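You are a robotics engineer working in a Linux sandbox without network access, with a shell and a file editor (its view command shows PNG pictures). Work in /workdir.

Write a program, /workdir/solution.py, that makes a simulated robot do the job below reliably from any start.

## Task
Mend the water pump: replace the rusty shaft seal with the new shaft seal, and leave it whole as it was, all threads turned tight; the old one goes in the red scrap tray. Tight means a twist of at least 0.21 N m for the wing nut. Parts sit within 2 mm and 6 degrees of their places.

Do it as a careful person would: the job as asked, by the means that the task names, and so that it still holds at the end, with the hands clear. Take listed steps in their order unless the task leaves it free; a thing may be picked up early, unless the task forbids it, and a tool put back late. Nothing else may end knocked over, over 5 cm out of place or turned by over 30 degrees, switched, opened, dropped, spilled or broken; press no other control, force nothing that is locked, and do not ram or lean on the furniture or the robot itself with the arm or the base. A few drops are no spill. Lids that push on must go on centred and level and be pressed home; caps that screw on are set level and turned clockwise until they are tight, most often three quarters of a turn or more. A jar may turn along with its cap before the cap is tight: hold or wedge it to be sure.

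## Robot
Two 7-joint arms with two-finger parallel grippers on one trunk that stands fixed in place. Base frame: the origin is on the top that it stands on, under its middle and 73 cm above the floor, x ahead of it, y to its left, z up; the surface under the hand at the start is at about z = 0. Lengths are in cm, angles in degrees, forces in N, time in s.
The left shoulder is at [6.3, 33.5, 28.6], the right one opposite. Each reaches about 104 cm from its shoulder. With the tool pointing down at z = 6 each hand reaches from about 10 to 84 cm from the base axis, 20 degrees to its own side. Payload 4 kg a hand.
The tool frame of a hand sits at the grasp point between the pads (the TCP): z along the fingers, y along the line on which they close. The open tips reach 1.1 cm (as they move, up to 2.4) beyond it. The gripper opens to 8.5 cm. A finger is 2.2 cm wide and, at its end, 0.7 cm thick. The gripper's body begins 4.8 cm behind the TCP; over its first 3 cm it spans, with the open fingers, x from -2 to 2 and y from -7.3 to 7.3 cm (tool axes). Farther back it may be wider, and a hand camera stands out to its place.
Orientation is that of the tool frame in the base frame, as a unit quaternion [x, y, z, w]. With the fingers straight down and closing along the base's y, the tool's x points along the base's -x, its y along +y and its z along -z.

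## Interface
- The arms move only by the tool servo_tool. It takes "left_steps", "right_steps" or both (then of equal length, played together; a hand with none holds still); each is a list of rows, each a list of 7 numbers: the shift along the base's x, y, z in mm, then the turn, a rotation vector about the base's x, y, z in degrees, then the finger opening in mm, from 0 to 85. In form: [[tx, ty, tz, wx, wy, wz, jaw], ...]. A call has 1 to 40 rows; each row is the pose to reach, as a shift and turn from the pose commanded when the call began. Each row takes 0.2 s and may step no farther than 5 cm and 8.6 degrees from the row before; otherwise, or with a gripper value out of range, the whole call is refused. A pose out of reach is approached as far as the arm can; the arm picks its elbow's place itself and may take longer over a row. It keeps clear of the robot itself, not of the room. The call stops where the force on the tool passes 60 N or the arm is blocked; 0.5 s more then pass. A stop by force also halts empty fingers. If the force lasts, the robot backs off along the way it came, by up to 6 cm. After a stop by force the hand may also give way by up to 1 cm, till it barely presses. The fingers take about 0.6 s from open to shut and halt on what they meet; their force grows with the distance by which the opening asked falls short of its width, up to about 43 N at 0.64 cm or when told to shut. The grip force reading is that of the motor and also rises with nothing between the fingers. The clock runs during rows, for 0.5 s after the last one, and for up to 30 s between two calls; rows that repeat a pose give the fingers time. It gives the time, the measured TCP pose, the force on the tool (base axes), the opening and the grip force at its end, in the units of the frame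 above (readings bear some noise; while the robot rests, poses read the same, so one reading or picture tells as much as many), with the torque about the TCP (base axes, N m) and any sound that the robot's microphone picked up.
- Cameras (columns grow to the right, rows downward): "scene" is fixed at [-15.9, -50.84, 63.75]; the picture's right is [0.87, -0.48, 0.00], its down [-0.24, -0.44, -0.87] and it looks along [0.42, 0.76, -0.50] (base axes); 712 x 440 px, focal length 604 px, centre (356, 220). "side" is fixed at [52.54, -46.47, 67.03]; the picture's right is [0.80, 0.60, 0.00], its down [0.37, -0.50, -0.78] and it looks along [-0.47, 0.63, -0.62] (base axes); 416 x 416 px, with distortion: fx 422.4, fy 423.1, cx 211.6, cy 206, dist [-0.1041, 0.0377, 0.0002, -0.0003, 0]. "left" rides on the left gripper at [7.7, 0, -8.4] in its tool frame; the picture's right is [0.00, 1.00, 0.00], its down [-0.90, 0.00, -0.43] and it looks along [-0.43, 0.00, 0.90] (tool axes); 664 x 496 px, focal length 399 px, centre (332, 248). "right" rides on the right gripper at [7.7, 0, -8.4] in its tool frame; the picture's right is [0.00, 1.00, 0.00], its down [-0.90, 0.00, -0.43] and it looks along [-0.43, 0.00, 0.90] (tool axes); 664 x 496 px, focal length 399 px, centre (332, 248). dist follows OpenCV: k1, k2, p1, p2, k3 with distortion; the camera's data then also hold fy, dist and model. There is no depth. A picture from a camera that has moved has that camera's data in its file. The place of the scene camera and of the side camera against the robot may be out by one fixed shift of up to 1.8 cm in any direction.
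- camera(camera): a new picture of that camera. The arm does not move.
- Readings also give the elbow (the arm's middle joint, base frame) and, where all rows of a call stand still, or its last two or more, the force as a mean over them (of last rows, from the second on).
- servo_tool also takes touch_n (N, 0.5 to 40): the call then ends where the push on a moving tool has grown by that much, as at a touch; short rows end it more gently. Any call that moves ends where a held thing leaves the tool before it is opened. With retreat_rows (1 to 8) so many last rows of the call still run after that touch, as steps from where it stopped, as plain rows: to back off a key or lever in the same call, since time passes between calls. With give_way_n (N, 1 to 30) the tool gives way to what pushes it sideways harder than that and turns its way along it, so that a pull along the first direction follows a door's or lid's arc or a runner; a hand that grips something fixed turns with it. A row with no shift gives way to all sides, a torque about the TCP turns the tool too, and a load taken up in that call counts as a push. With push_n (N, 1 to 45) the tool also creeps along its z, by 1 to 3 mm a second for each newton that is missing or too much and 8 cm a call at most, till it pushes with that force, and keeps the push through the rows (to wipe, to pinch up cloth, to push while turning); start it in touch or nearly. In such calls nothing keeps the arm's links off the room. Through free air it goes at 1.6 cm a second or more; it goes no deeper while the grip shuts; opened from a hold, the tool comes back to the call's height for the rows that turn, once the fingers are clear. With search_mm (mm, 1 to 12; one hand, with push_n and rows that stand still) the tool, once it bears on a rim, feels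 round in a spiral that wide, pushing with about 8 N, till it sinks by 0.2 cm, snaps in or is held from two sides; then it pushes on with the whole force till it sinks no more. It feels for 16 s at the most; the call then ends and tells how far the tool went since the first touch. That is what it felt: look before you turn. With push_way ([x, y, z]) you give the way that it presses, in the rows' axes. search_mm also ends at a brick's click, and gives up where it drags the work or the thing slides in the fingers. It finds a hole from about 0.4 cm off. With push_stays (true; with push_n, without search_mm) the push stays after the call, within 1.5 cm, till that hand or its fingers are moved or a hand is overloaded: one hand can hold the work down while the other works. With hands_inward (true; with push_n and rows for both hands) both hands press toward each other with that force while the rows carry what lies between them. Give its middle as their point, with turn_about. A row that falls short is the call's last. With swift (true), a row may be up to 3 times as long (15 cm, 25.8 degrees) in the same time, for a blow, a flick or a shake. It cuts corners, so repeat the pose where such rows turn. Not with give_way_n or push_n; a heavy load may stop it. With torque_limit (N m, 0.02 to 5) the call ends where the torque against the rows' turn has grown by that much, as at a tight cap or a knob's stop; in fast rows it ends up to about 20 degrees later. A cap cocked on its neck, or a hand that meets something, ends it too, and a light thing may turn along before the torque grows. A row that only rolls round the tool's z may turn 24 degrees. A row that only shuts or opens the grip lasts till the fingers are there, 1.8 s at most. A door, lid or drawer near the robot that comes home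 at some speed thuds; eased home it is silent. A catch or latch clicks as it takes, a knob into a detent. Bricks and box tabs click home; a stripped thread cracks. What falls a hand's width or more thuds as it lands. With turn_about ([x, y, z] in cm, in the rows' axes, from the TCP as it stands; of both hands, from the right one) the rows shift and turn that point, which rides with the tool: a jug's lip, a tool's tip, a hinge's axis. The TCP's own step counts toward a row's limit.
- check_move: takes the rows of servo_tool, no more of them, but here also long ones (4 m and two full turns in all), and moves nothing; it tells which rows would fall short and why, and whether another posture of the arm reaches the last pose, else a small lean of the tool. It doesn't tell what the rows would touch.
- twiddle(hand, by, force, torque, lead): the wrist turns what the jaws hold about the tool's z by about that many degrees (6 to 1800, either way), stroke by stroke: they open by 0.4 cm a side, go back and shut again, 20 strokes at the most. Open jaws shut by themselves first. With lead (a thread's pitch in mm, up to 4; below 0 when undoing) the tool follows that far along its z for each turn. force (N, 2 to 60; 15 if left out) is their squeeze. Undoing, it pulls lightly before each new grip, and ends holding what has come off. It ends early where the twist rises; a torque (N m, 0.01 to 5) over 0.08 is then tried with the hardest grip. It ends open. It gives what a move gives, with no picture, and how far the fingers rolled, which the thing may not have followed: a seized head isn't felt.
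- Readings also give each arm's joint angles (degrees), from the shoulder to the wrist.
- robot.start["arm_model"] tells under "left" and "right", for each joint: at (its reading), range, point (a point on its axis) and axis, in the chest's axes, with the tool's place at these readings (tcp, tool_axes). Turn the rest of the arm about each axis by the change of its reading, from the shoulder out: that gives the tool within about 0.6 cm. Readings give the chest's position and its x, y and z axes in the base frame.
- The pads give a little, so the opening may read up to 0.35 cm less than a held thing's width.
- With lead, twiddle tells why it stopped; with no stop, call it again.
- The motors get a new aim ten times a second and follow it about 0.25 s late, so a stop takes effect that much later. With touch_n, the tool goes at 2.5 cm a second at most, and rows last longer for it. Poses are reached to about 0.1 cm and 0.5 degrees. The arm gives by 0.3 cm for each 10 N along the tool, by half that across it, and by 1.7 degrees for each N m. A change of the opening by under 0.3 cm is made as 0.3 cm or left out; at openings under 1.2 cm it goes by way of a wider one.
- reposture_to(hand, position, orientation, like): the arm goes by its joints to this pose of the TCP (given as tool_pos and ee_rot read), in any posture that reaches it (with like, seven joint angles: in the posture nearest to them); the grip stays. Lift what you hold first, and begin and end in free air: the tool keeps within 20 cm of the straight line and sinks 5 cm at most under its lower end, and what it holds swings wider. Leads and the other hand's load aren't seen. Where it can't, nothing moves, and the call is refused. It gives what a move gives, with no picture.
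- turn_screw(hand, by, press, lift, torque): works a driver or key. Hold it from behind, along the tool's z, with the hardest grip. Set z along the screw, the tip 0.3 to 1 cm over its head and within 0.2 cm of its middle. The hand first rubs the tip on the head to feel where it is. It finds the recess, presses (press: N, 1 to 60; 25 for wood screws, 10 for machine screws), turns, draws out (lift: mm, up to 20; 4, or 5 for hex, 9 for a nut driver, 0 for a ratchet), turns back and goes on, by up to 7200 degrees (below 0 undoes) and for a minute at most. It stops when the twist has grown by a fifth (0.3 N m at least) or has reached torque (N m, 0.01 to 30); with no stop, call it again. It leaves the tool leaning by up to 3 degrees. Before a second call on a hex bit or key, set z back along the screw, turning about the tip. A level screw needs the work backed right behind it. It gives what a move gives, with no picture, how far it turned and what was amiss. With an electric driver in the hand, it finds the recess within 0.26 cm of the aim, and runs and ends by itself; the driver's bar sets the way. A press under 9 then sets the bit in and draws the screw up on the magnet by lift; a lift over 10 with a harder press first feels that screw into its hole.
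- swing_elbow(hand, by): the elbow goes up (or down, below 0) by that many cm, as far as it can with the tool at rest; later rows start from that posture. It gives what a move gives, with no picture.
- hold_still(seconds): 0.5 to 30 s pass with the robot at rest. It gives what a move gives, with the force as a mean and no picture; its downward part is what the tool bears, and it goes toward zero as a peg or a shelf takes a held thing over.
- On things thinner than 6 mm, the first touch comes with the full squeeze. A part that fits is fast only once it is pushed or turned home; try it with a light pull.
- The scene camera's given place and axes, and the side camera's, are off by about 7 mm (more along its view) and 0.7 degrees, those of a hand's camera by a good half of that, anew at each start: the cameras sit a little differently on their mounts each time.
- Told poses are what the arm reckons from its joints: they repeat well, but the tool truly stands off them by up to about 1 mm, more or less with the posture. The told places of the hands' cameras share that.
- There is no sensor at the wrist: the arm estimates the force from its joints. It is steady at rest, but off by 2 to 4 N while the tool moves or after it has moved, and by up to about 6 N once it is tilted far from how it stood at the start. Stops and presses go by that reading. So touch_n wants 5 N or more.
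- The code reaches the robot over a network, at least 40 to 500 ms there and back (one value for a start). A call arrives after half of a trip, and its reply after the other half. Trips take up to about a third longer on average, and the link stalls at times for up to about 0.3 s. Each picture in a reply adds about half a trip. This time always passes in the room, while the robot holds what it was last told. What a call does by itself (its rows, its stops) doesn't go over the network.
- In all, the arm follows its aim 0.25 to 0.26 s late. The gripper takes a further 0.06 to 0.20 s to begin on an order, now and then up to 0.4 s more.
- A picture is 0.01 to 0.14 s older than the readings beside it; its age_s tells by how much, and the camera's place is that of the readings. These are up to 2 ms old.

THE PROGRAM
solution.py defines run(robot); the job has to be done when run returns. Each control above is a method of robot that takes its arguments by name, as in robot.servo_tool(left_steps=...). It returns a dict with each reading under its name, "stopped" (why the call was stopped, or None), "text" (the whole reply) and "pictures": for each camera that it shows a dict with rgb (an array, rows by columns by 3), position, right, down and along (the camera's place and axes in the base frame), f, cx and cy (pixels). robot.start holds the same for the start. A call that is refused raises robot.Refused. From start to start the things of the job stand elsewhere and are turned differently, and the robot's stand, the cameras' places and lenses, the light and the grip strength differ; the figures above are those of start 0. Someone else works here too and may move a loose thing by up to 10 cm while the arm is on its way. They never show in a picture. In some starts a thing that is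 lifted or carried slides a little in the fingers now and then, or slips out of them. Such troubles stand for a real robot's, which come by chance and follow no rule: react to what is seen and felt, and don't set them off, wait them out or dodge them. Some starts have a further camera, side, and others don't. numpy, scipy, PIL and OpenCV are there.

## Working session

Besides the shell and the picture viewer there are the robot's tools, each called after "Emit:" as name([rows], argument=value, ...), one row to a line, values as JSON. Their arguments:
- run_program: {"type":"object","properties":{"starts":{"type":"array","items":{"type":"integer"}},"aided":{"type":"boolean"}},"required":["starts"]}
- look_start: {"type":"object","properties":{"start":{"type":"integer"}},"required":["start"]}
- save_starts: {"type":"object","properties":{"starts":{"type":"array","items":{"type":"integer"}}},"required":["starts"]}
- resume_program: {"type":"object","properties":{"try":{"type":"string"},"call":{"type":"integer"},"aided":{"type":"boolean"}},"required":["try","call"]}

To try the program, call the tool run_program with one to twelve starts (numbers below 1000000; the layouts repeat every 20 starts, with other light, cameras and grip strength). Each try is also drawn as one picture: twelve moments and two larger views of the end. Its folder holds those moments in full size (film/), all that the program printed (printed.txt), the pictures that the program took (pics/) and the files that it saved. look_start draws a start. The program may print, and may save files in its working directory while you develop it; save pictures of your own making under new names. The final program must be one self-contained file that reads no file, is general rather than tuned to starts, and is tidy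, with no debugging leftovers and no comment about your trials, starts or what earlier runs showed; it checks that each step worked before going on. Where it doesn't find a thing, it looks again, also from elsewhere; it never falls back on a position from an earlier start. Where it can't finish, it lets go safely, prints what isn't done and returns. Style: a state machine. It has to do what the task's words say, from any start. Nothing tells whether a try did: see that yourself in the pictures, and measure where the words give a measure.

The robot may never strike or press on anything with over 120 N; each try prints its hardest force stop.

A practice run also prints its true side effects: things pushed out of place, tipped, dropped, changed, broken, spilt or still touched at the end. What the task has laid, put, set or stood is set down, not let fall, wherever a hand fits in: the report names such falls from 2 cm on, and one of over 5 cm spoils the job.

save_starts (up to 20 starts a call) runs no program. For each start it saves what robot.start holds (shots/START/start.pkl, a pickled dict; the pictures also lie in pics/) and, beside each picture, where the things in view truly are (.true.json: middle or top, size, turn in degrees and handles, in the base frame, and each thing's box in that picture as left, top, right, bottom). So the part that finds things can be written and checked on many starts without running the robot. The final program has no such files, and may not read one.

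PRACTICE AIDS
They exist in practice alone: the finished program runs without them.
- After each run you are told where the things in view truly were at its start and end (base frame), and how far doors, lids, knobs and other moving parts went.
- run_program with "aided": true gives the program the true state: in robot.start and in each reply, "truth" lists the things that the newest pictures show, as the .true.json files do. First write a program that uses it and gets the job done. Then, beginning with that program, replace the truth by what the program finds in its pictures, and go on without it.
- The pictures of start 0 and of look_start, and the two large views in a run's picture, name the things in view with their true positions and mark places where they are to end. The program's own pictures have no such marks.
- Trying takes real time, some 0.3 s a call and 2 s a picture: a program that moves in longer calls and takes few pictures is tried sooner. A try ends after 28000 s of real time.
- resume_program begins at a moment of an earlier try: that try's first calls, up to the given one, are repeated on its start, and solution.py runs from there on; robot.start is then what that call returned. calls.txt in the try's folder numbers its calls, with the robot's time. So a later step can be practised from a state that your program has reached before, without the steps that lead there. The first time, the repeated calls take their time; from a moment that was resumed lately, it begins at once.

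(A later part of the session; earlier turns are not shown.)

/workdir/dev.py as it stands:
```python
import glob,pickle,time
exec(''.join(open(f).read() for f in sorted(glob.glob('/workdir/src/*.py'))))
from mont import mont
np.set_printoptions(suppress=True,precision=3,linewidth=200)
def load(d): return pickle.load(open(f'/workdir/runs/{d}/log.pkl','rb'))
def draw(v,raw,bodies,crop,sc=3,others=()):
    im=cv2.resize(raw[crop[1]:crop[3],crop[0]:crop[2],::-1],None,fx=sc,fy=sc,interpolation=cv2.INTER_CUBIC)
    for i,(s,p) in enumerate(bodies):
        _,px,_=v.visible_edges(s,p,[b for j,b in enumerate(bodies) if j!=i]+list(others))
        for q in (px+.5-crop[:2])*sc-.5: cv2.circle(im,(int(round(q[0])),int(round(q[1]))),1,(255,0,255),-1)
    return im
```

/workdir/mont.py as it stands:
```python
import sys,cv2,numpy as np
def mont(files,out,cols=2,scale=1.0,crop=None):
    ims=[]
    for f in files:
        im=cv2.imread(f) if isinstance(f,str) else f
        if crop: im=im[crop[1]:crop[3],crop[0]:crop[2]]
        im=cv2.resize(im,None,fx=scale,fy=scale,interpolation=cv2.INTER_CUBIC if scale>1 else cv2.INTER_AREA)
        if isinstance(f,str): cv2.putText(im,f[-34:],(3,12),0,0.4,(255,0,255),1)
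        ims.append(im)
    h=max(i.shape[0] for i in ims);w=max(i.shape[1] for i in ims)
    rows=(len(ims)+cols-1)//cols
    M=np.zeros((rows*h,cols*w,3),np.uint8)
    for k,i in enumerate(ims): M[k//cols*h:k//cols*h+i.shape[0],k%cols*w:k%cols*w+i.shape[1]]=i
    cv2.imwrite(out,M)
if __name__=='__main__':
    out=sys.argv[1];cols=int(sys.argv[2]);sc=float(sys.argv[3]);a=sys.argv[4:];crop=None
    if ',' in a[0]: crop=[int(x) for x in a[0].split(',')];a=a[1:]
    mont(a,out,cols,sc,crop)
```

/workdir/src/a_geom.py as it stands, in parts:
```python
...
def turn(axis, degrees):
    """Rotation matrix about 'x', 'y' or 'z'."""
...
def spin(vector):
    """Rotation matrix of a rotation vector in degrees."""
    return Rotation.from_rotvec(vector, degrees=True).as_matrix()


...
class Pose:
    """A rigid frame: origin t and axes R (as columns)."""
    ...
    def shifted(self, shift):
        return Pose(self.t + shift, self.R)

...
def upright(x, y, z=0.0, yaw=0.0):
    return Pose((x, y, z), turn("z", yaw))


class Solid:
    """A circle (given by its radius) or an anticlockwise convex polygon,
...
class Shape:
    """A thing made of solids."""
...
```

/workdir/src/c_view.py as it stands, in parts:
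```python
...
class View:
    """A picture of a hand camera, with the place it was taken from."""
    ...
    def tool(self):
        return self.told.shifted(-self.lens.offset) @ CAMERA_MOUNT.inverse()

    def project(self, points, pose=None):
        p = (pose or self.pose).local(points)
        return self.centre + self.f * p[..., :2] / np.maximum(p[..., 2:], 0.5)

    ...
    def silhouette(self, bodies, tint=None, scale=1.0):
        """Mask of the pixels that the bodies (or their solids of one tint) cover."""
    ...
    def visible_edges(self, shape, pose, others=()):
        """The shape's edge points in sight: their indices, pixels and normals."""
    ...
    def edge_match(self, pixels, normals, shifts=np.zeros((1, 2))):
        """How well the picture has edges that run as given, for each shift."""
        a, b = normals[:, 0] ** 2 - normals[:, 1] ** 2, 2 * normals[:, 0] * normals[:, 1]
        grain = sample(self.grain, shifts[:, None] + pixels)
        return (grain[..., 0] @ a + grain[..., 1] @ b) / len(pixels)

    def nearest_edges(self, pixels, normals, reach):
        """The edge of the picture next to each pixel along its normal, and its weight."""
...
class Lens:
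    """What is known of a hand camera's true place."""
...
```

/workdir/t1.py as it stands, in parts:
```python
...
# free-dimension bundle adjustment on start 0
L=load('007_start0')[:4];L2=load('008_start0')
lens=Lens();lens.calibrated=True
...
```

View /workdir/v/a.png

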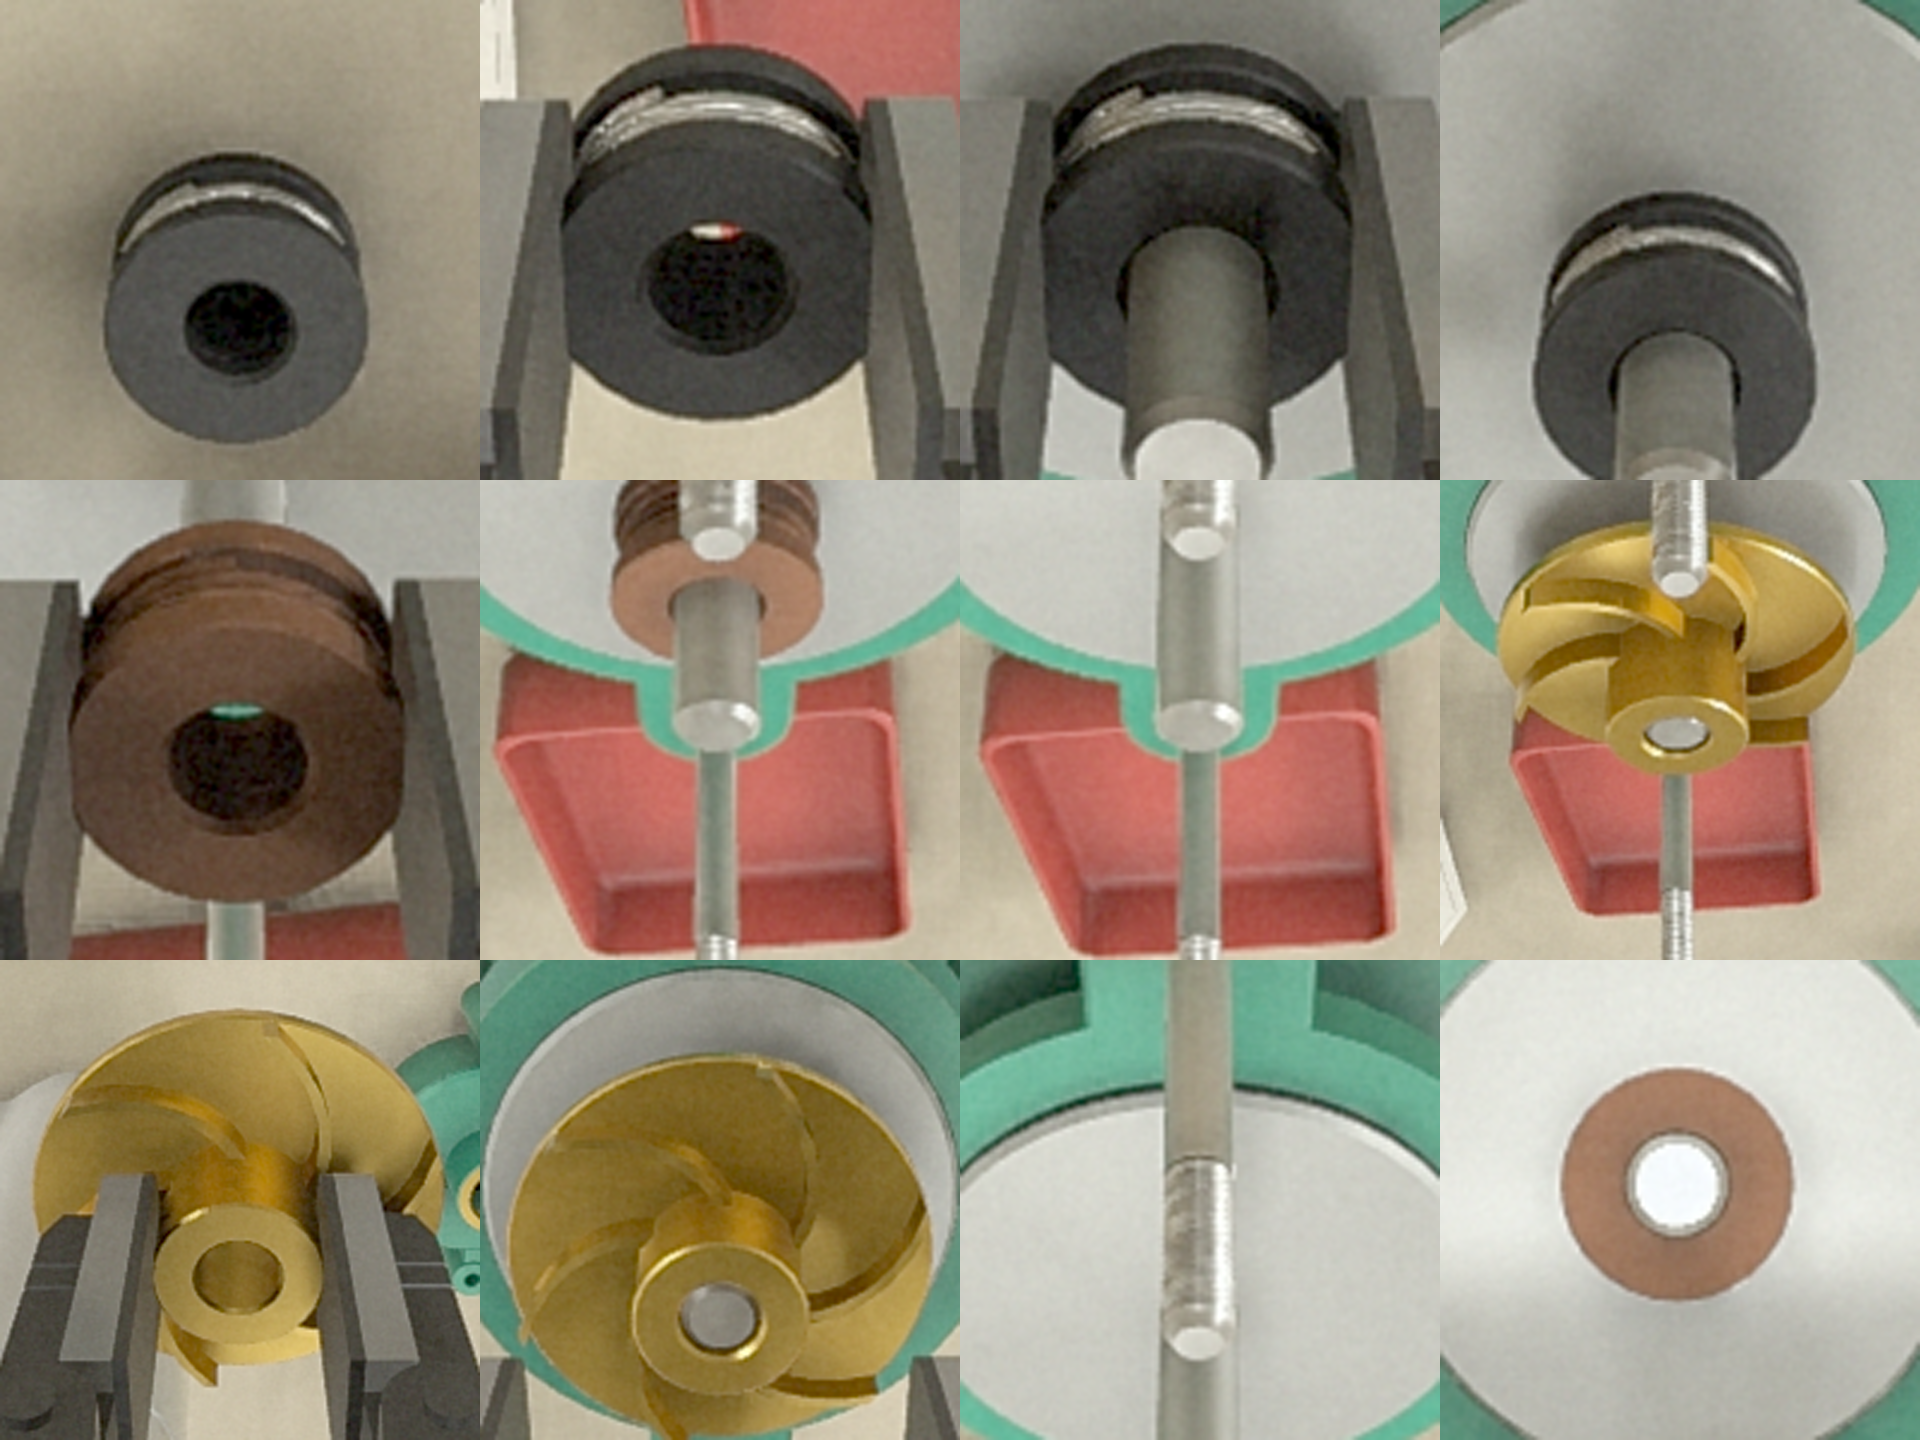

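```bash
cd /workdir
cat > ba.py <<'E'
from dev import *
D=dict(pl=7.0,ph=.4,bx=5.8,br=.5,bh=.75,cr=3.95,ch=3.6,nr=1.7,rr=1.62,rb=1.25,out=6.5,orr=1.1,oz=2.0,er=.85,eb=.36,hr=.75,hh=.8,dr=3.6,fr=4.2,
 w0x=.75,w0z=.25,w1x=1.6,w1z=1.3,w2x=1.6,w2z=1.75,w3x=1.45,w4x=1.05,w5x=.55,w5z=.8,wt=.18,ir=2.9,ih=.2,ihr=1.1,ib=.55,sr=1.3,sb=.55,fe=1.1)
K=list(D)
def shapes(x):
    d=type('d',(),dict(zip(K,x)))
    W=[(d.w0x,d.w0z),(d.w1x,d.w1z),(d.w2x,d.w2z),(d.w3x,1.9),(d.w4x,1.9),(d.w5x,d.w5z)]
    return dict(pump=Shape(Solid(box(-d.pl,d.pl,-d.pl,d.pl),0,d.ph),Solid(4.9,.4,8.4,traced=False),Solid(box(-7.3,-3,-2.9,2.9),2,6.5,traced=False),
      Solid(d.fr,9.4,10.4),*[Solid(d.fe,9.6,10.4,Pose((0,y,0)),traced=False) for y in STUDS],Solid(box(-1.1,1.1,-5.6,5.6),9.6,10.4,traced=False),
      Solid(d.dr,10.4,10.7),Solid(.5,10.7,14,traced=False),*[Solid(.3,10.4,15.7,Pose((0,y,0)),traced=False) for y in STUDS],
      *[Solid(d.br,d.bh-.001,d.bh,Pose((a*d.bx,b*d.bx,0))) for a in(-1,1) for b in(-1,1)]),
     cover=Shape(Solid(d.cr,0,d.ch),Solid(3.6,3.6,3.9,traced=False),Solid(d.nr,3.9,5.8,traced=False),Solid(d.rr,5.999,6,bore=d.rb),Solid(d.orr,-d.out,-2.5,Pose((0,0,d.oz),ALONG_X)),
      *[Solid(d.er,0,3.7,Pose((0,y,0)),bore=d.eb) for y in STUDS],Solid(box(-.3,.3,-5,5),0,3,traced=False)),
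     nut=Shape(Solid(d.hr,0,d.hh),*[Solid(W,-d.wt,d.wt,Pose(R=turn('z',a)@ALONG_X)) for a in (0,180)]),
     imp=Shape(Solid(d.ir,0,d.ih),Solid(d.ihr,0,1.9,bore=d.ib)),seal=Shape(Solid(d.sr,0,1.5,bore=d.sb)))
full=[('pump',[0,0,0]),('cover',[0,0,10.4]),('nut',[0,5.6,14.1]),('nut',[0,-5.6,14.1])]
groups=[]
def pumpxy(e):
    n=[t['centre'] for t in e['truth'] if 'cover' in t['name']][0];return np.round([n[0]+1.2,n[1]])
for s in [3,6,7,12,15,16]:
    L=load(f'005_start{s}')
    for side in ['left','right']: groups.append([(e,full) for e in L[2:] if e['side']==side])
for s in [1,4,8,0]: groups.append([(e,full) for e in load(f'007_start{s}')[:7]])
L=load('008_start0')
groups[-1]+=[(L[0],full[:2])]+[(e,[full[0],('imp',[0,0,12.2])]) for e in L[6:12]]+[(e,[full[0],('seal',[0,0,10.7])]) for e in L[17:23]]+[(e,full[:1]) for e in L[28:33]]
G=[]
for g in groups:
    lens=Lens();lens.calibrated=True;vs=[(View(e['pic'],e['width'],lens),b) for e,b in g]
    lens.offset=np.mean([v.tool.t-e['p'] for (v,_),(e,_) in zip(vs,g)],0)
    G.append(dict(lens=lens,vs=vs,xy=pumpxy(g[0][0]),x=np.zeros(9),es=[e for e,_ in g]))
x=np.array(list(D.values()));x0=x.copy()
def pose(g,y): return upright(g['xy'][0]+y[6],g['xy'][1]+y[7],0,y[8])
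for it,reach in enumerate([0,5,3,3,2,2,2]):
    S=shapes(x);dS=[]
    for k in range(len(x)):
        for eps in (1e-4,-1e-4):
            y=x.copy();y[k]+=eps;T=shapes(y)
            if all(len(T[n].points)==len(S[n].points) for n in S): break
        dS.append({n:(T[n].points-S[n].points)/eps for n in S})
    N=len(x)+9*len(G);H=np.zeros((N,N));b=np.zeros(N);res=[]
    for gi,g in enumerate(G):
        g['lens'].error=Pose(g['x'][:3],spin(g['x'][3:6]));P=pose(g,g['x']);cols=np.r_[:len(x),len(x)+9*gi+np.arange(9)]
        for v,bs in g['vs']:
            B=[(S[n],P@Pose(o)) for n,o in bs]
            E=[v.visible_edges(*B[i],B[:i]+B[i+1:]) for i in range(len(B))]
            if reach==0:
                sh=np.mgrid[-25:26,-25:26].reshape(2,-1).T*1.;sc=v.edge_match(np.vstack([e[1] for e in E]),np.vstack([e[2] for e in E]),sh);sh=sh[sc.argmax()]
            for (n,o),(idx,px,nr) in zip(bs,E):
                if not len(idx): continue
                f,w=v.nearest_edges(px+(sh if reach==0 else 0),nr,reach or 5)
                def r(y,pts): return ((v.project((pose(g,y)@Pose(o))(pts),v.told.shifted(-g['lens'].offset)@Pose(y[:3],spin(y[3:6])))-f)*nr).sum(1)
                p0=S[n].points[idx];r0=r(g['x'],p0)
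                J=np.array([(r(g['x'],p0+1e-3*d[n][idx])-r0)/1e-3 if np.abs(d[n]).max()>0 else 0*r0 for d in dS]+[(r(g['x']+1e-3*e,p0)-r0)/1e-3 for e in np.eye(9)]).T
                w=w/(1+(r0/(reach/3 if reach else 50))**2);res+=list(np.abs(r0[w>.1]))
                H[np.ix_(cols,cols)]+=J.T@(J*w[:,None]);b[cols]+=J.T@(w*r0)
    sig=np.r_[np.full(len(x),1e-4 if it<2 else .05),np.tile([.05,.05,.05,.1,.1,.1,.1,.1,.2],len(G))];cur=np.r_[x-x0,np.concatenate([g['x'] for g in G])]
    dx=-np.linalg.solve(H+np.diag(sig**-2.),b+cur*sig**-2.);x+=dx[:len(x)]
    for gi,g in enumerate(G): g['x']+=dx[len(x)+9*gi:][:9]
    print(it,np.median(res),len(res))
print({k:round(v,3) for k,v in zip(K,x.tolist())})
for g in G: print(g['x'],g['lens'].offset,len(g['vs']))
print(np.mean([g['x'] for g in G],0))
g=G[-1];S=shapes(x);P=pose(g,g['x']);pickle.dump((g['x'],g['lens'].offset),open('lens0.pkl','wb'))
mont([draw(g['vs'][i][0],g['es'][i]['pic']['rgb'],[(S[n],P@Pose(o)) for n,o in g['vs'][i][1]],[160,50,500,400],2.8) for i in (0,7,8,-1)],'v/a.png',2)
E
time python3 ba.py
```

```text
0 2.884628779777257 59363
1 0.8638668805290832 58305
2 0.6737238019635701 54549
3 0.42089112475131935 57244
4 0.35413159429726515 55221
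5 0.34458800404490086 55514
6 0.3391388058622088 56327
{'pl': 7.013, 'ph': 0.611, 'bx': 5.803, 'br': 0.472, 'bh': 1.119, 'cr': 4.003, 'ch': 3.771, 'nr': 1.7, 'rr': 1.608, 'rb': 1.227, 'out': 6.566, 'orr': 1.163, 'oz': 1.723, 'er': 0.836, 'eb': 0.318, 'hr': 0.749, 'hh': 0.929, 'dr': 3.523, 'fr': 4.193, 'w0x': 0.843, 'w0z': 0.123, 'w1x': 1.588, 'w1z': 1.142, 'w2x': 1.478, 'w2z': 1.732, 'w3x': 1.398, 'w4x': 1.028, 'w5x': 0.48, 'w5z': 0.776, 'wt': 0.158, 'ir': 2.888, 'ih': 0.265, 'ihr': 1.103, 'ib': 0.55, 'sr': 1.282, 'sb': 0.522, 'fe': 1.1}
[-0.077 -0.044  0.201 -0.629  0.088  0.055  0.052 -0.005  0.001] [-0.083 -0.007  0.016] 4
[ 0.068 -0.038  0.721 -0.053 -0.057 -0.107  0.103  0.017 -0.106] [ 0.105 -0.135 -0.017] 4
[ 0.301 -0.197 -0.251 -0.157  0.274  0.001  0.028 -0.006  0.123] [0.017 0.103 0.01 ] 4
[ 0.219  0.032 -0.731  0.036  0.022 -0.033 -0.024 -0.017  0.337] [-0.144 -0.056 -0.011] 4
[-0.041 -0.034 -0.125 -0.123  0.007  0.12   0.039 -0.017  0.291] [0.113 0.056 0.023] 4
[ 0.32  -0.085 -0.286  0.113  0.113 -0.091 -0.081 -0.088  0.127] [-0.125  0.086 -0.007] 4
[-0.031 -0.01   0.719  0.093 -0.37  -0.138 -0.004 -0.014  0.103] [-0.07   0.022  0.008] 4
[ 0.202  0.223 -0.254 -0.379 -0.339 -0.176 -0.044  0.013  0.398] [ 0.054 -0.138  0.001] 4
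[-0.252  0.306  0.674  0.493 -0.391 -0.131  0.024  0.038 -0.35 ] [0.076 0.069 0.019] 4
[ 0.094  0.089 -0.294 -0.043 -0.176 -0.237 -0.026  0.011 -0.283] [-0.11   0.052  0.011] 4
[ 0.012  0.208 -0.068 -0.05   0.133  0.004 -0.012  0.003 -0.268] [0.072 0.039 0.005] 4
[ 0.21  -0.026  0.427 -0.119  0.156 -0.154 -0.077 -0.003 -0.335] [-0.113  0.057 -0.019] 4
[-0.258  0.308 -0.34  -0.029 -0.132  0.42  -0.001 -0.028 -0.14 ] [-0.003  0.088  0.018] 7
[ 0.05  -0.064  0.082 -0.101  0.034 -0.133 -0.03   0.023 -0.064] [ 0.025 -0.062  0.014] 7
[-0.221  0.215 -0.294 -0.106 -0.414  0.176 -0.016 -0.019  0.096] [ 0.091 -0.029  0.014] 7
[ 0.005  0.18   0.151  0.1    0.133  0.121 -0.003 -0.006  0.079] [-0.041  0.077  0.022] 25
[ 0.038  0.066  0.021 -0.06  -0.057 -0.019 -0.004 -0.006  0.001]
real	1m11.293s
user	2m2.377s
sys	0m2.037s
```

View /workdir/v/a.png

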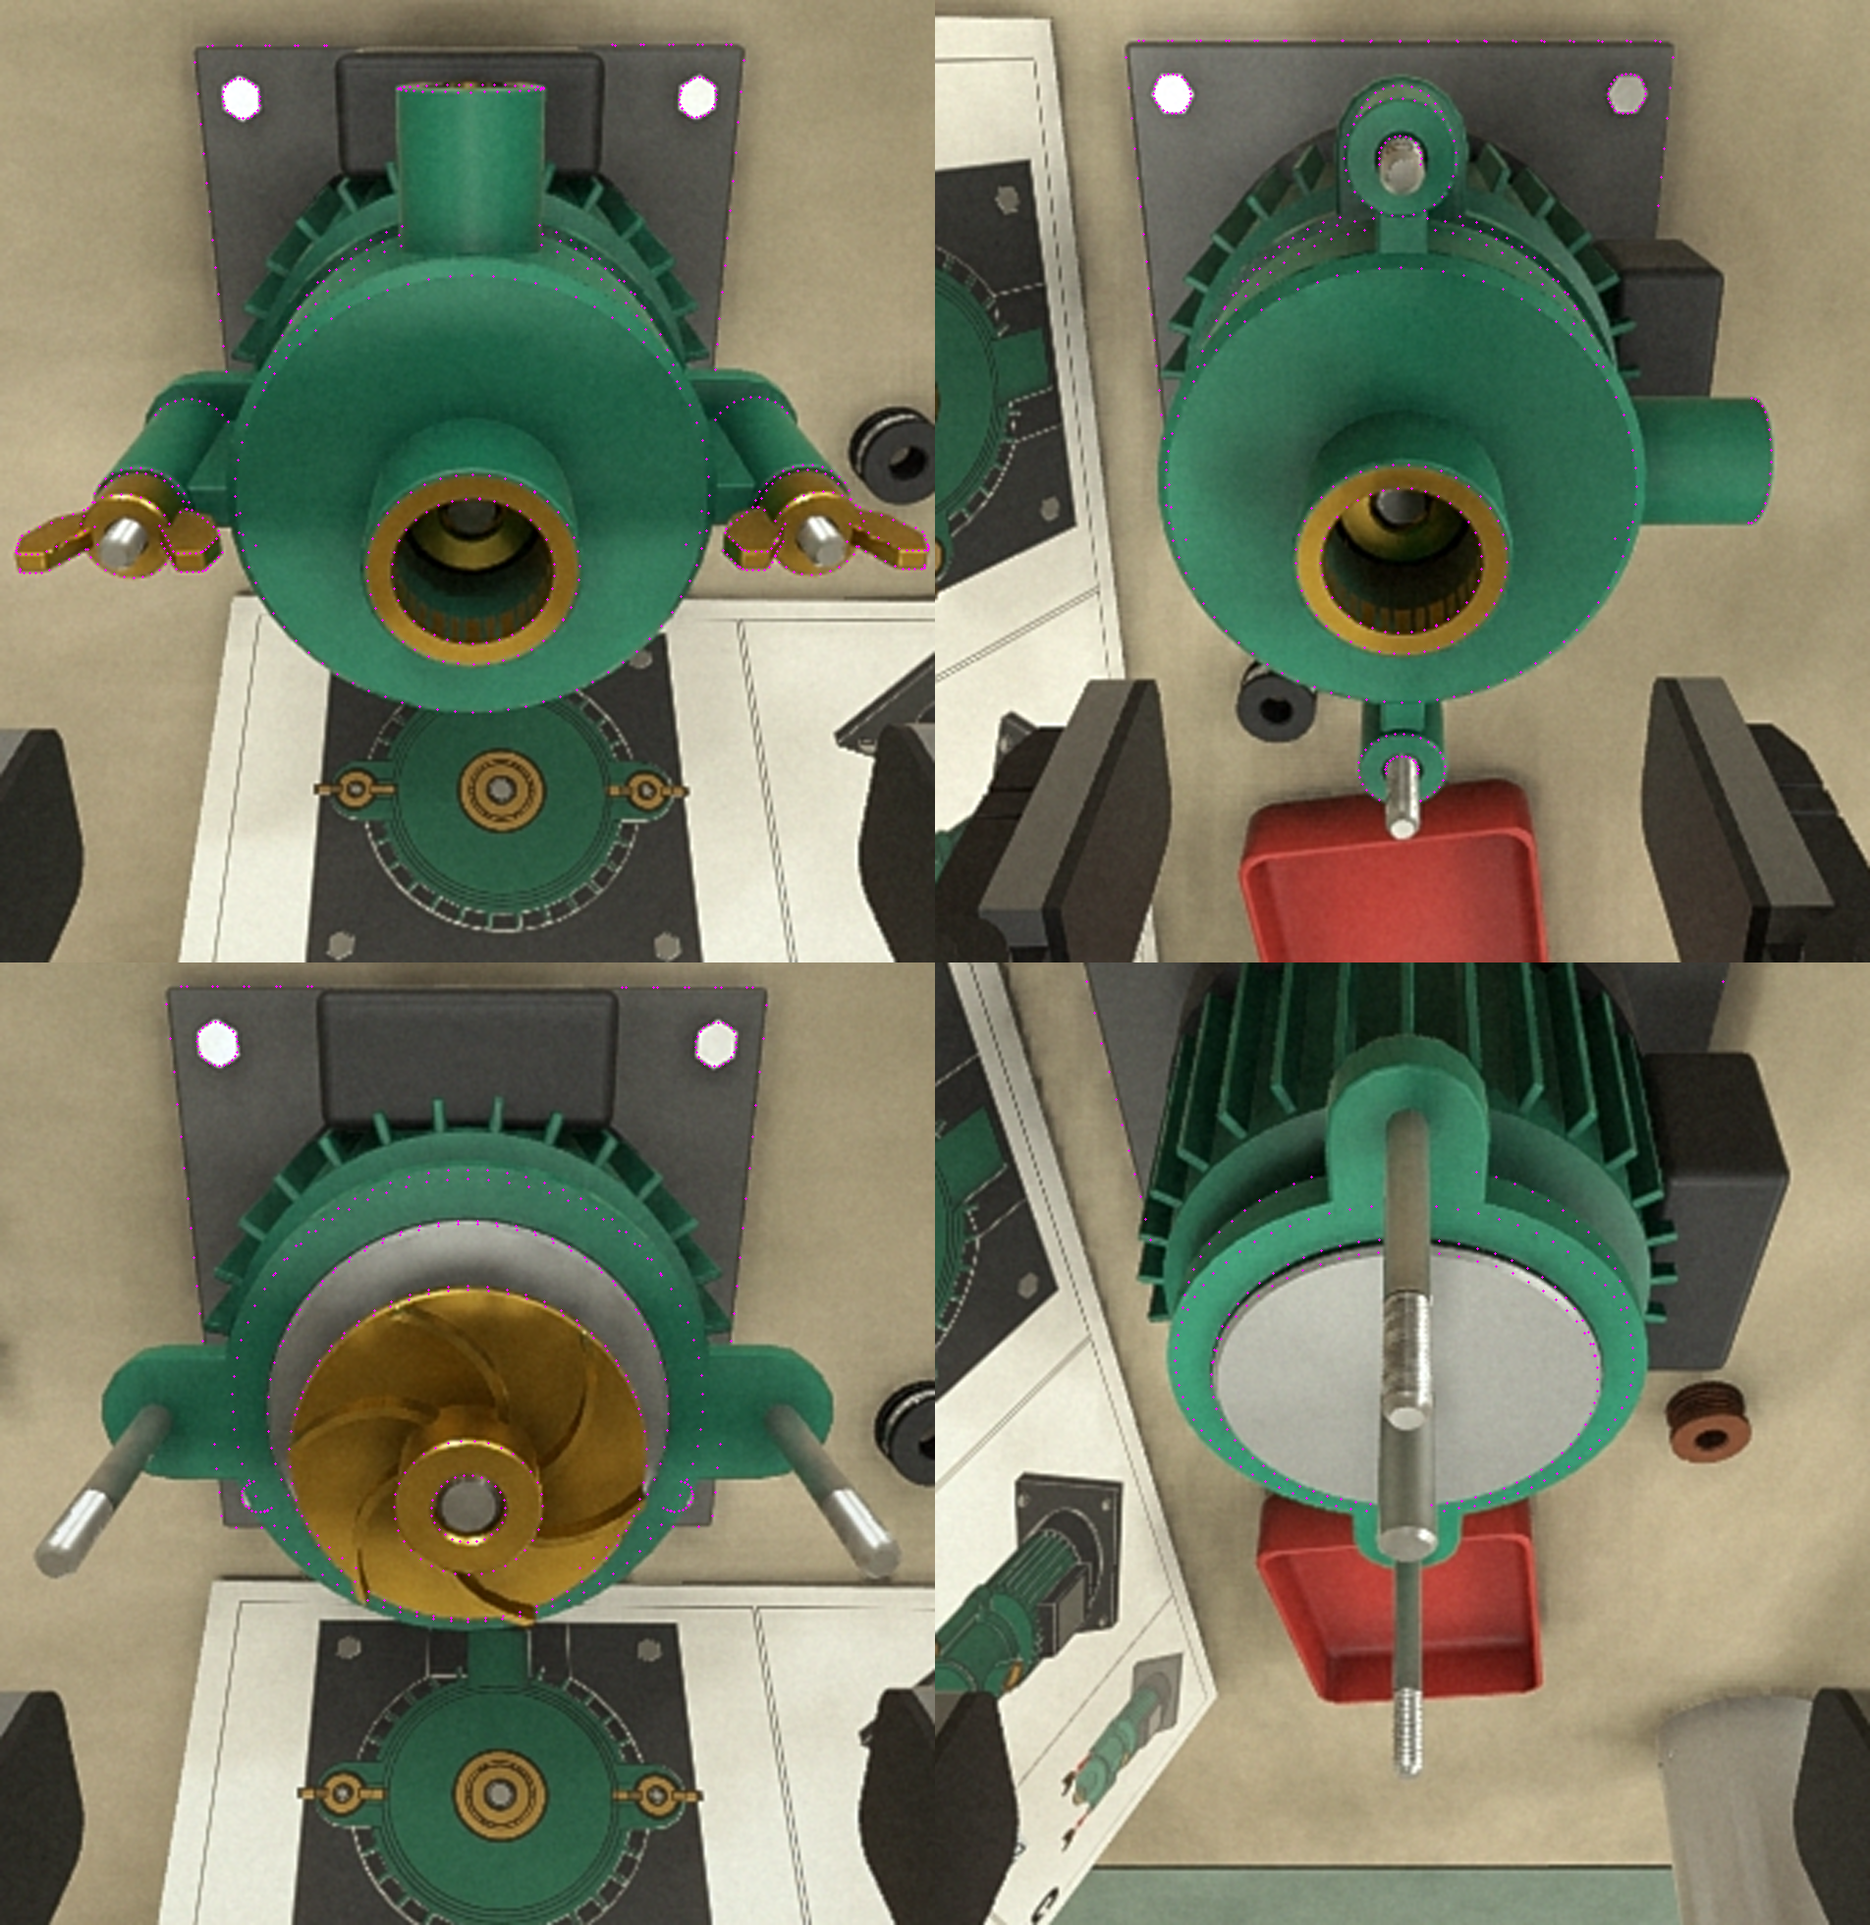

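```bash
cd /workdir && python3 - <<'E'
s=open('ba.py').read()
s=s.replace("ph=.4,bx=5.8,br=.5,bh=.75,cr=3.95,ch=3.6,","ph=.6,bx=5.8,br=.47,bh=1.1,cr=4.05,ch=3.4,lr=4.2,lh=.5,tr=3.8,th=3.9,st=15.8,str=.2,sh=14,shr=.42,fl=9.6,").replace("fr=4.2,","fr=4.36,").replace("hh=.8","hh=.9").replace("orr=1.1,oz=2.0","orr=1.16,oz=1.7")
s=s.replace("Solid(d.cr,0,d.ch),Solid(3.6,3.6,3.9,traced=False)","Solid(d.lr,0,d.lh),Solid(d.cr,0.1,d.ch),Solid(d.tr,3,d.th)")
s=s.replace("Solid(d.fr,9.4,10.4)","Solid(d.fr,d.fl,10.4),Solid(d.shr,13,d.sh),*[Solid(d.str,15,d.st,Pose((0,y,0))) for y in STUDS]").replace("Solid(.5,10.7,14,","Solid(.5,10.7,13.85,").replace("10.4,15.7,Pose","10.4,15.5,Pose")
s=s.replace("Solid(d.fe,9.6,10.4,Pose((0,y,0)),traced=False)","Solid(d.fe,d.fl,10.4,Pose((0,y,0)))").replace("box(-1.1,1.1,-5.6,5.6),9.6,10.4","box(-1.15,1.15,-5.6,5.6),9.3,10.45")
s=s.replace("w0x=.75,w0z=.25,w1x=1.6,w1z=1.3,w2x=1.6,w2z=1.75,w3x=1.45,","w0x=.8,w0z=.15,w1x=1.6,w1z=1.15,w3x=1.45,").replace("(d.w2x,d.w2z),","")
s=s.replace("[160,50,500,400],2.8) for i in (0,7,8,-1)],'v/a.png',2)","[200,150,460,400],3.5) for i in (6,-5)],'v/a.png',2)")
open('ba.py','w').write(s)
E
python3 ba.py | grep -v '^\['
```

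```text
0 2.8522694127511348 71467
1 0.7951511442564896 70402
2 0.5584636591313564 65577
3 0.44256446509907194 68290
4 0.37592843919676916 69406
5 0.35081595181987124 70363
6 0.3408110886778135 71223
{'pl': 7.016, 'ph': 0.618, 'bx': 5.805, 'br': 0.472, 'bh': 1.128, 'cr': 4.008, 'ch': 3.767, 'lr': 4.204, 'lh': 0.107, 'tr': 4.003, 'th': 3.774, 'st': 15.798, 'str': 0.203, 'sh': 14.019, 'shr': 0.412, 'fl': 9.643, 'nr': 1.7, 'rr': 1.609, 'rb': 1.228, 'out': 6.584, 'orr': 1.179, 'oz': 1.674, 'er': 0.838, 'eb': 0.311, 'hr': 0.75, 'hh': 0.932, 'dr': 3.518, 'fr': 4.394, 'w0x': 0.834, 'w0z': 0.104, 'w1x': 1.612, 'w1z': 1.04, 'w3x': 1.439, 'w4x': 1.026, 'w5x': 0.482, 'w5z': 0.78, 'wt': 0.157, 'ir': 2.892, 'ih': 0.255, 'ihr': 1.101, 'ib': 0.551, 'sr': 1.283, 'sb': 0.52, 'fe': 1.055}
```

View /workdir/v/a.png

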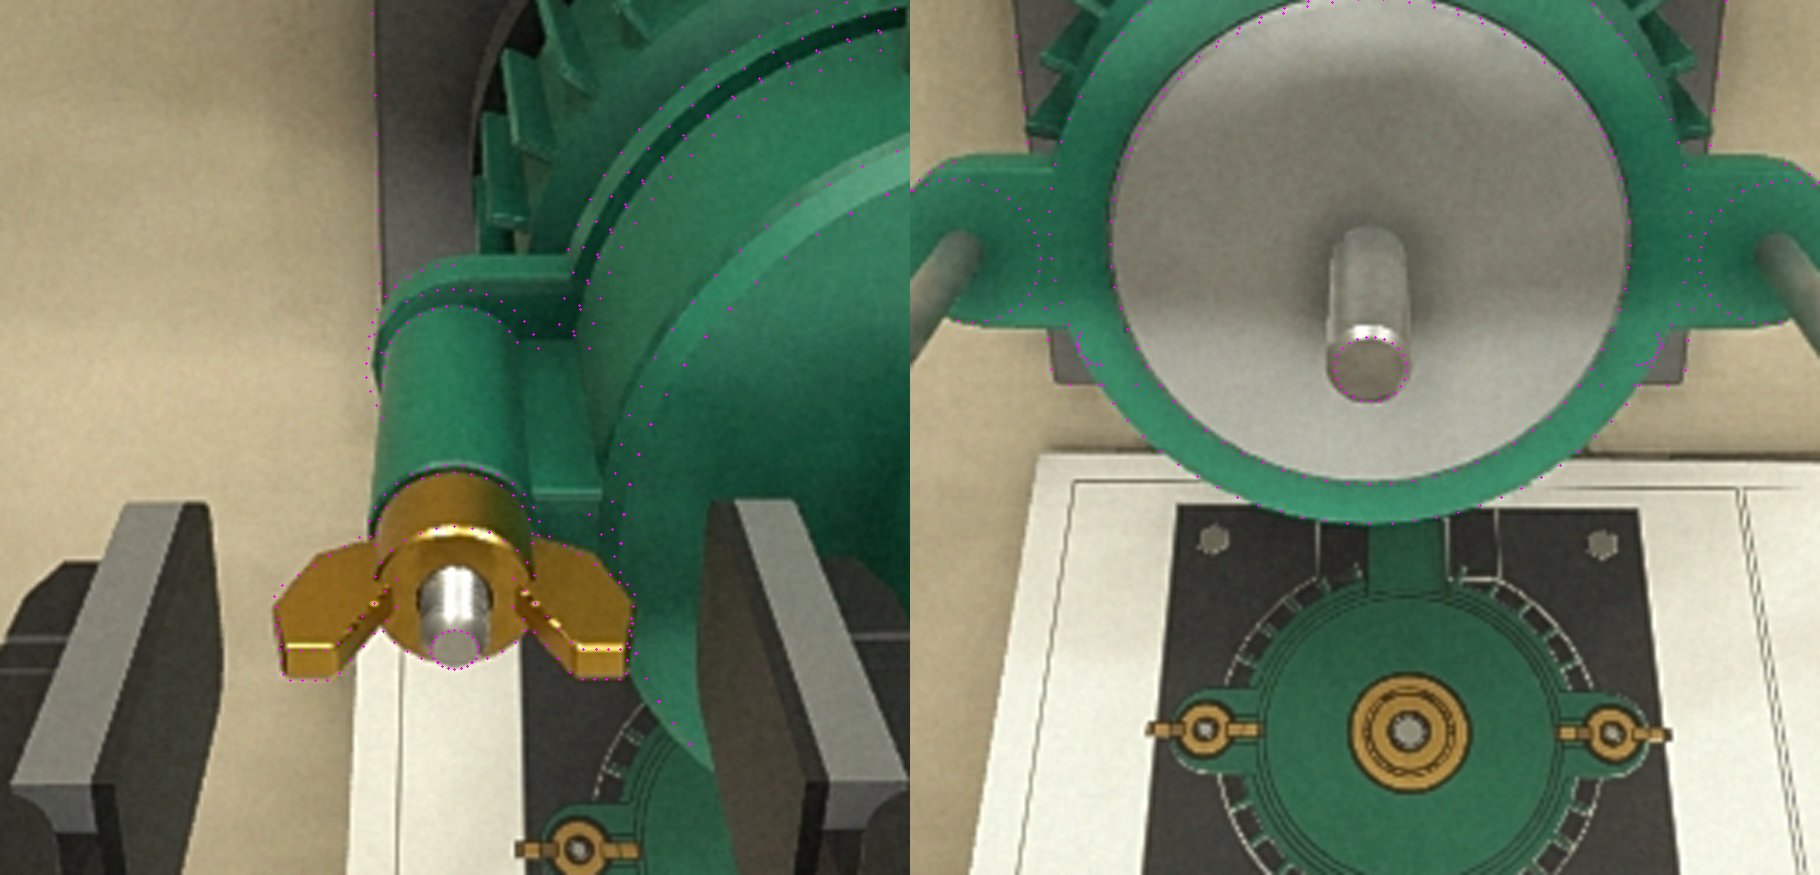

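```bash
cd /workdir && cat > src/b_shapes.py <<'E'
# ------------------------------------------------------- shapes of the things
# The pump's frame: z along the shaft, the studs on y, the outlet toward -x.
# A part's frame lies in the middle of its foot and is turned like the pump's.

ALONG_X = np.array([[0.0, 0, 1], [1, 0, 0], [0, 1, 0]])
STUDS = (-5.6, 5.6)
STUD_TOP, SHAFT_TOP = 15.8, 14.0
SEAL_SEAT, IMPELLER_SEAT, COVER_SEAT, NUT_SEAT = 10.7, 12.2, 10.4, 14.1
PLATE_TOP, TRAY_FLOOR = 0.6, 0.4
WING = [(0.82, 0.12), (1.6, 1.1), (1.45, 1.9), (1.03, 1.9), (0.48, 0.8)]

PLATE = Solid(box(-7, 7, -7, 7), 0, PLATE_TOP)
PUMP = Shape(
    PLATE,
    *[Solid(0.47, 1.12, 1.13, Pose((x, y, 0))) for x in (-5.8, 5.8) for y in (-5.8, 5.8)],
    Solid(5.2, PLATE_TOP, 7.8, traced=False),
    Solid(box(-7.6, -3, -2.7, 2.7), 2, 6.5, traced=False),
    Solid(4.2, 7.8, 9.6, tint="green", traced=False),
    Solid(4.4, 9.6, COVER_SEAT, tint="green"),
    Solid(box(-1.1, 1.1, -6.6, 6.6), 9.5, COVER_SEAT + 0.05, tint="green", traced=False),
    Solid(3.52, COVER_SEAT, SEAL_SEAT),
    Solid(0.5, SEAL_SEAT, SHAFT_TOP - 0.15, traced=False),
    Solid(0.41, SHAFT_TOP - 1, SHAFT_TOP),
    *[Solid(0.3, COVER_SEAT, STUD_TOP - 0.2, Pose((0, y, 0)), traced=False) for y in STUDS],
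    *[Solid(0.2, STUD_TOP - 1, STUD_TOP, Pose((0, y, 0))) for y in STUDS])
COVER = Shape(
    Solid(4.2, 0, 3.3, tint="green"),
    Solid(4.0, 3.0, 3.78, tint="green"),
    Solid(1.7, 3.7, 5.8, tint="green", traced=False),
    Solid(1.61, 5.99, 6.0, bore=1.23),
    Solid(1.18, -6.6, -3, Pose((0, 0, 1.7), ALONG_X), tint="green"),
    Solid(box(-0.3, 0.3, -5, 5), 0, 3, tint="green", traced=False),
    *[Solid(0.84, 0, 3.7, Pose((0, y, 0)), bore=0.36, tint="green") for y in STUDS])
NUT = Shape(
    Solid(0.75, 0, 0.93, bore=0.33, tint="brass"),
    *[Solid(WING, -0.16, 0.16, Pose(R=turn("z", a) @ ALONG_X), tint="brass") for a in (0, 180)])
IMPELLER = Shape(
    Solid(2.9, 0, 0.25, bore=0.55, tint="brass"),
    Solid(1.1, 0.1, 1.9, bore=0.55, tint="brass"))
NEW_SEAL = Shape(Solid(1.29, 0, 1.5, bore=0.55, tint="black"))
OLD_SEAL = Shape(Solid(1.29, 0, 1.5, bore=0.55, tint="rust"))
TRAY = Shape(Solid(box(-6.5, 6.5, -5, 5), 0, 3, tint="red"))


E
cat > t2.py <<'E'
from dev import *
def st(v,m):
    p=v.rgb[m>0]+2
    if len(p)<20: return '-'
    q=lambda x:'%5.2f %5.2f %5.2f'%tuple(np.percentile(x,[10,50,90]))
    return q(np.log(p[:,0]/p[:,1]))+' |'+q(np.log(p[:,1]/p[:,2]))+' | %3d %3d %3d'%tuple(np.percentile(p[:,1],[10,50,90]))
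out={}
er=lambda m,k=5:cv2.erode(m,np.ones((k,k),np.uint8))
for s in [3,6,7,12,15,16]:
    L=load(f'005_start{s}')
    for e in L[:2]:
        v=View(e['pic'],e['width'],Lens());T={t['name']:t for t in e['truth'] if 'centre' in t}
        m=np.zeros((496,664),np.uint8);m[120:200,250:420]=1
        out.setdefault('table',[]).append(st(v,m))
        if 'red scrap tray' in T: t=T['red scrap tray'];out.setdefault('tray',[]).append(st(v,er(v.silhouette([(TRAY,upright(*t['centre'][:2],0,t['yaw']))]),15)*(v.rgb[...,0]>1.5*v.rgb[...,1])))
        if 'new shaft seal' in T: t=T['new shaft seal'];out.setdefault('seal',[]).append(st(v,er(v.silhouette([(NEW_SEAL,upright(*t['centre'][:2]))]),7)))
    for e in (L[2],L[-1]):
        v=View(e['pic'],e['width'],Lens());c=[t for t in e['truth'] if 'nut' in t['name']]
        out.setdefault('nut',[]).append(st(v,er(v.silhouette([(NUT,upright(*t['centre'][:2],14.1)) for t in c]),3)*(v.rgb[...,0]>1.7*v.rgb[...,2])))
        out.setdefault('green',[]).append(st(v,er((v.rgb[...,1]>1.3*v.rgb[...,0]).astype(np.uint8),9)))
L=load('008_start0')
for i,x,y in [(27,332,240),(25,332,310),(18,332,228)]:
    v=View(L[i]['pic'],4,Lens());m=np.zeros((496,664),np.uint8);m[y-3:y+3,x-8:x+8]=1;out.setdefault('rust',[]).append(st(v,m))
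for k in out:
    print(k,'log r/g | log g/b | g');print('\n'.join(out[k][:12 if k in('table','nut') else 7]))
E
python3 t2.py; python3 - <<'E'
import pickle
s=pickle.load(open('/workdir/shots/0/start.pkl','rb'))
m=s['arm_model']['left']
print(m if not isinstance(m,dict) else {k:v for k,v in m.items()})
E
```

```text
table log r/g | log g/b | g
 0.11  0.12  0.90 | 0.09  0.18  0.21 |  51 147 172
 0.10  0.11  0.12 | 0.16  0.18  0.21 | 117 145 156
 0.09  0.10  0.86 | 0.10  0.19  0.20 |  69 159 173
-0.48 -0.01  0.06 | 0.02  0.16  0.24 |  90 138 162
 0.07  0.09  0.87 | 0.06  0.18  0.20 |  63 121 143
-0.59 -0.04  0.03 |-0.04  0.11  0.35 |  78 123 150
 0.12  0.13  0.85 | 0.10  0.20  0.22 |  60 140 153
-0.64 -0.00  0.05 | 0.04  0.20  0.31 |  74 122 154
 0.06  0.06  0.82 |-0.03  0.09  0.11 |  59 140 161
-0.11  0.09  0.11 | 0.02  0.15  0.18 |  67 122 141
 0.02  0.02  0.03 | 0.09  0.10  0.11 | 153 171 185
-0.18  0.10  0.11 | 0.03  0.15  0.16 |  64 113 126
seal log r/g | log g/b | g
 0.05  0.08  0.12 | 0.05  0.10  0.19 |  25  48  91
 0.05  0.07  0.09 | 0.04  0.07  0.13 |  43  47  52
-0.77 -0.75 -0.73 | 0.24  0.24  0.24 | 139 143 147
-0.02  0.01  0.04 | 0.01  0.05  0.13 |  33  51  68
-0.01  0.00  0.04 | 0.01  0.03  0.10 |   9  44  47
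-0.07 -0.05 -0.01 |-0.06 -0.03  0.06 |  30  51  64
 0.05  0.08  0.12 | 0.05  0.10  0.20 |   8  32  38
nut log r/g | log g/b | g
 0.15  0.31  0.35 | 0.57  0.99  1.28 |  61  86 117
 0.10  0.27  0.56 | 0.41  0.84  1.32 |  43  68 145
 0.13  0.30  0.35 | 0.65  0.99  1.26 |  60  84 104
 0.11  0.24  0.40 | 0.47  0.85  1.41 |  40  75 193
 0.10  0.27  0.31 | 0.65  0.98  1.24 |  53  73  95
 0.08  0.16  0.24 | 0.52  0.77  1.12 |  49  77 164
 0.09  0.32  0.37 | 0.69  1.01  1.29 |  61  84 108
 0.14  0.24  0.99 | 0.20  0.82  1.32 |  47  64 155
 0.14  0.25  0.29 | 0.59  0.84  1.09 |  63  89 112
 0.13  0.25  0.34 | 0.53  0.84  1.31 |  47  72 172
 0.11  0.21  0.25 | 0.61  0.85  1.11 |  62  90 117
 0.13  0.26  0.36 | 0.56  0.84  1.31 |  40  59 150
green log r/g | log g/b | g
-1.06 -0.83 -0.59 | 0.24  0.28  0.30 |  76  96 123
-0.94 -0.75 -0.52 | 0.21  0.25  0.29 |  66  89 109
-1.08 -0.84 -0.56 | 0.23  0.29  0.31 |  69  87 125
-1.08 -0.75 -0.50 | 0.19  0.23  0.29 |  63  83 112
-1.14 -0.89 -0.63 | 0.22  0.26  0.29 |  63  79 101
-1.08 -0.85 -0.49 | 0.12  0.17  0.21 |  64  86 107
-1.05 -0.84 -0.61 | 0.25  0.29  0.32 |  75  94 118
rust log r/g | log g/b | g
 0.47  0.48  0.49 | 0.40  0.42  0.44 |  58  59  60
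 0.44  0.48  0.50 | 0.37  0.40  0.44 |  35  36  38
 0.36  0.43  0.45 | 0.30  0.34  0.36 |  74  78  79
{'at': [30.02, 6.29, -4.98, 75.76, 0.56, 97.95, 145.11], 'range': [[-175.0, 175.0], [-126.0, 126.0], [-175.0, 175.0], [2.0, 145.0], [-175.0, 175.0], [-117.0, 117.0], [-175.0, 175.0]], 'point': [[6.0, 33.0, -12.83], [6.27, 33.47, 0.0], [8.58, 32.87, 20.92], [10.21, 31.19, 41.83], [26.78, 18.86, 44.73], [35.37, 12.85, 46.2], [35.37, 12.83, 29.45]], 'axis': [[0.0, 0.0, -1.0], [0.5003, 0.8659, 0.0], [0.0948, -0.0548, 0.994], [0.5731, 0.8194, -0.0095], [0.8123, -0.5665, 0.1387], [0.572, 0.8202, 0.0001], [0.0005, -0.0002, -1.0]], 'slides': [False, False, False, False, False, False, False], 'tcp': [35.38, 12.82, 15.25], 'tool_axes': [[-1.0, 0.0, -0.0005], [0.0, 1.0, -0.0002], [0.0005, -0.0002, -1.0]]}
```

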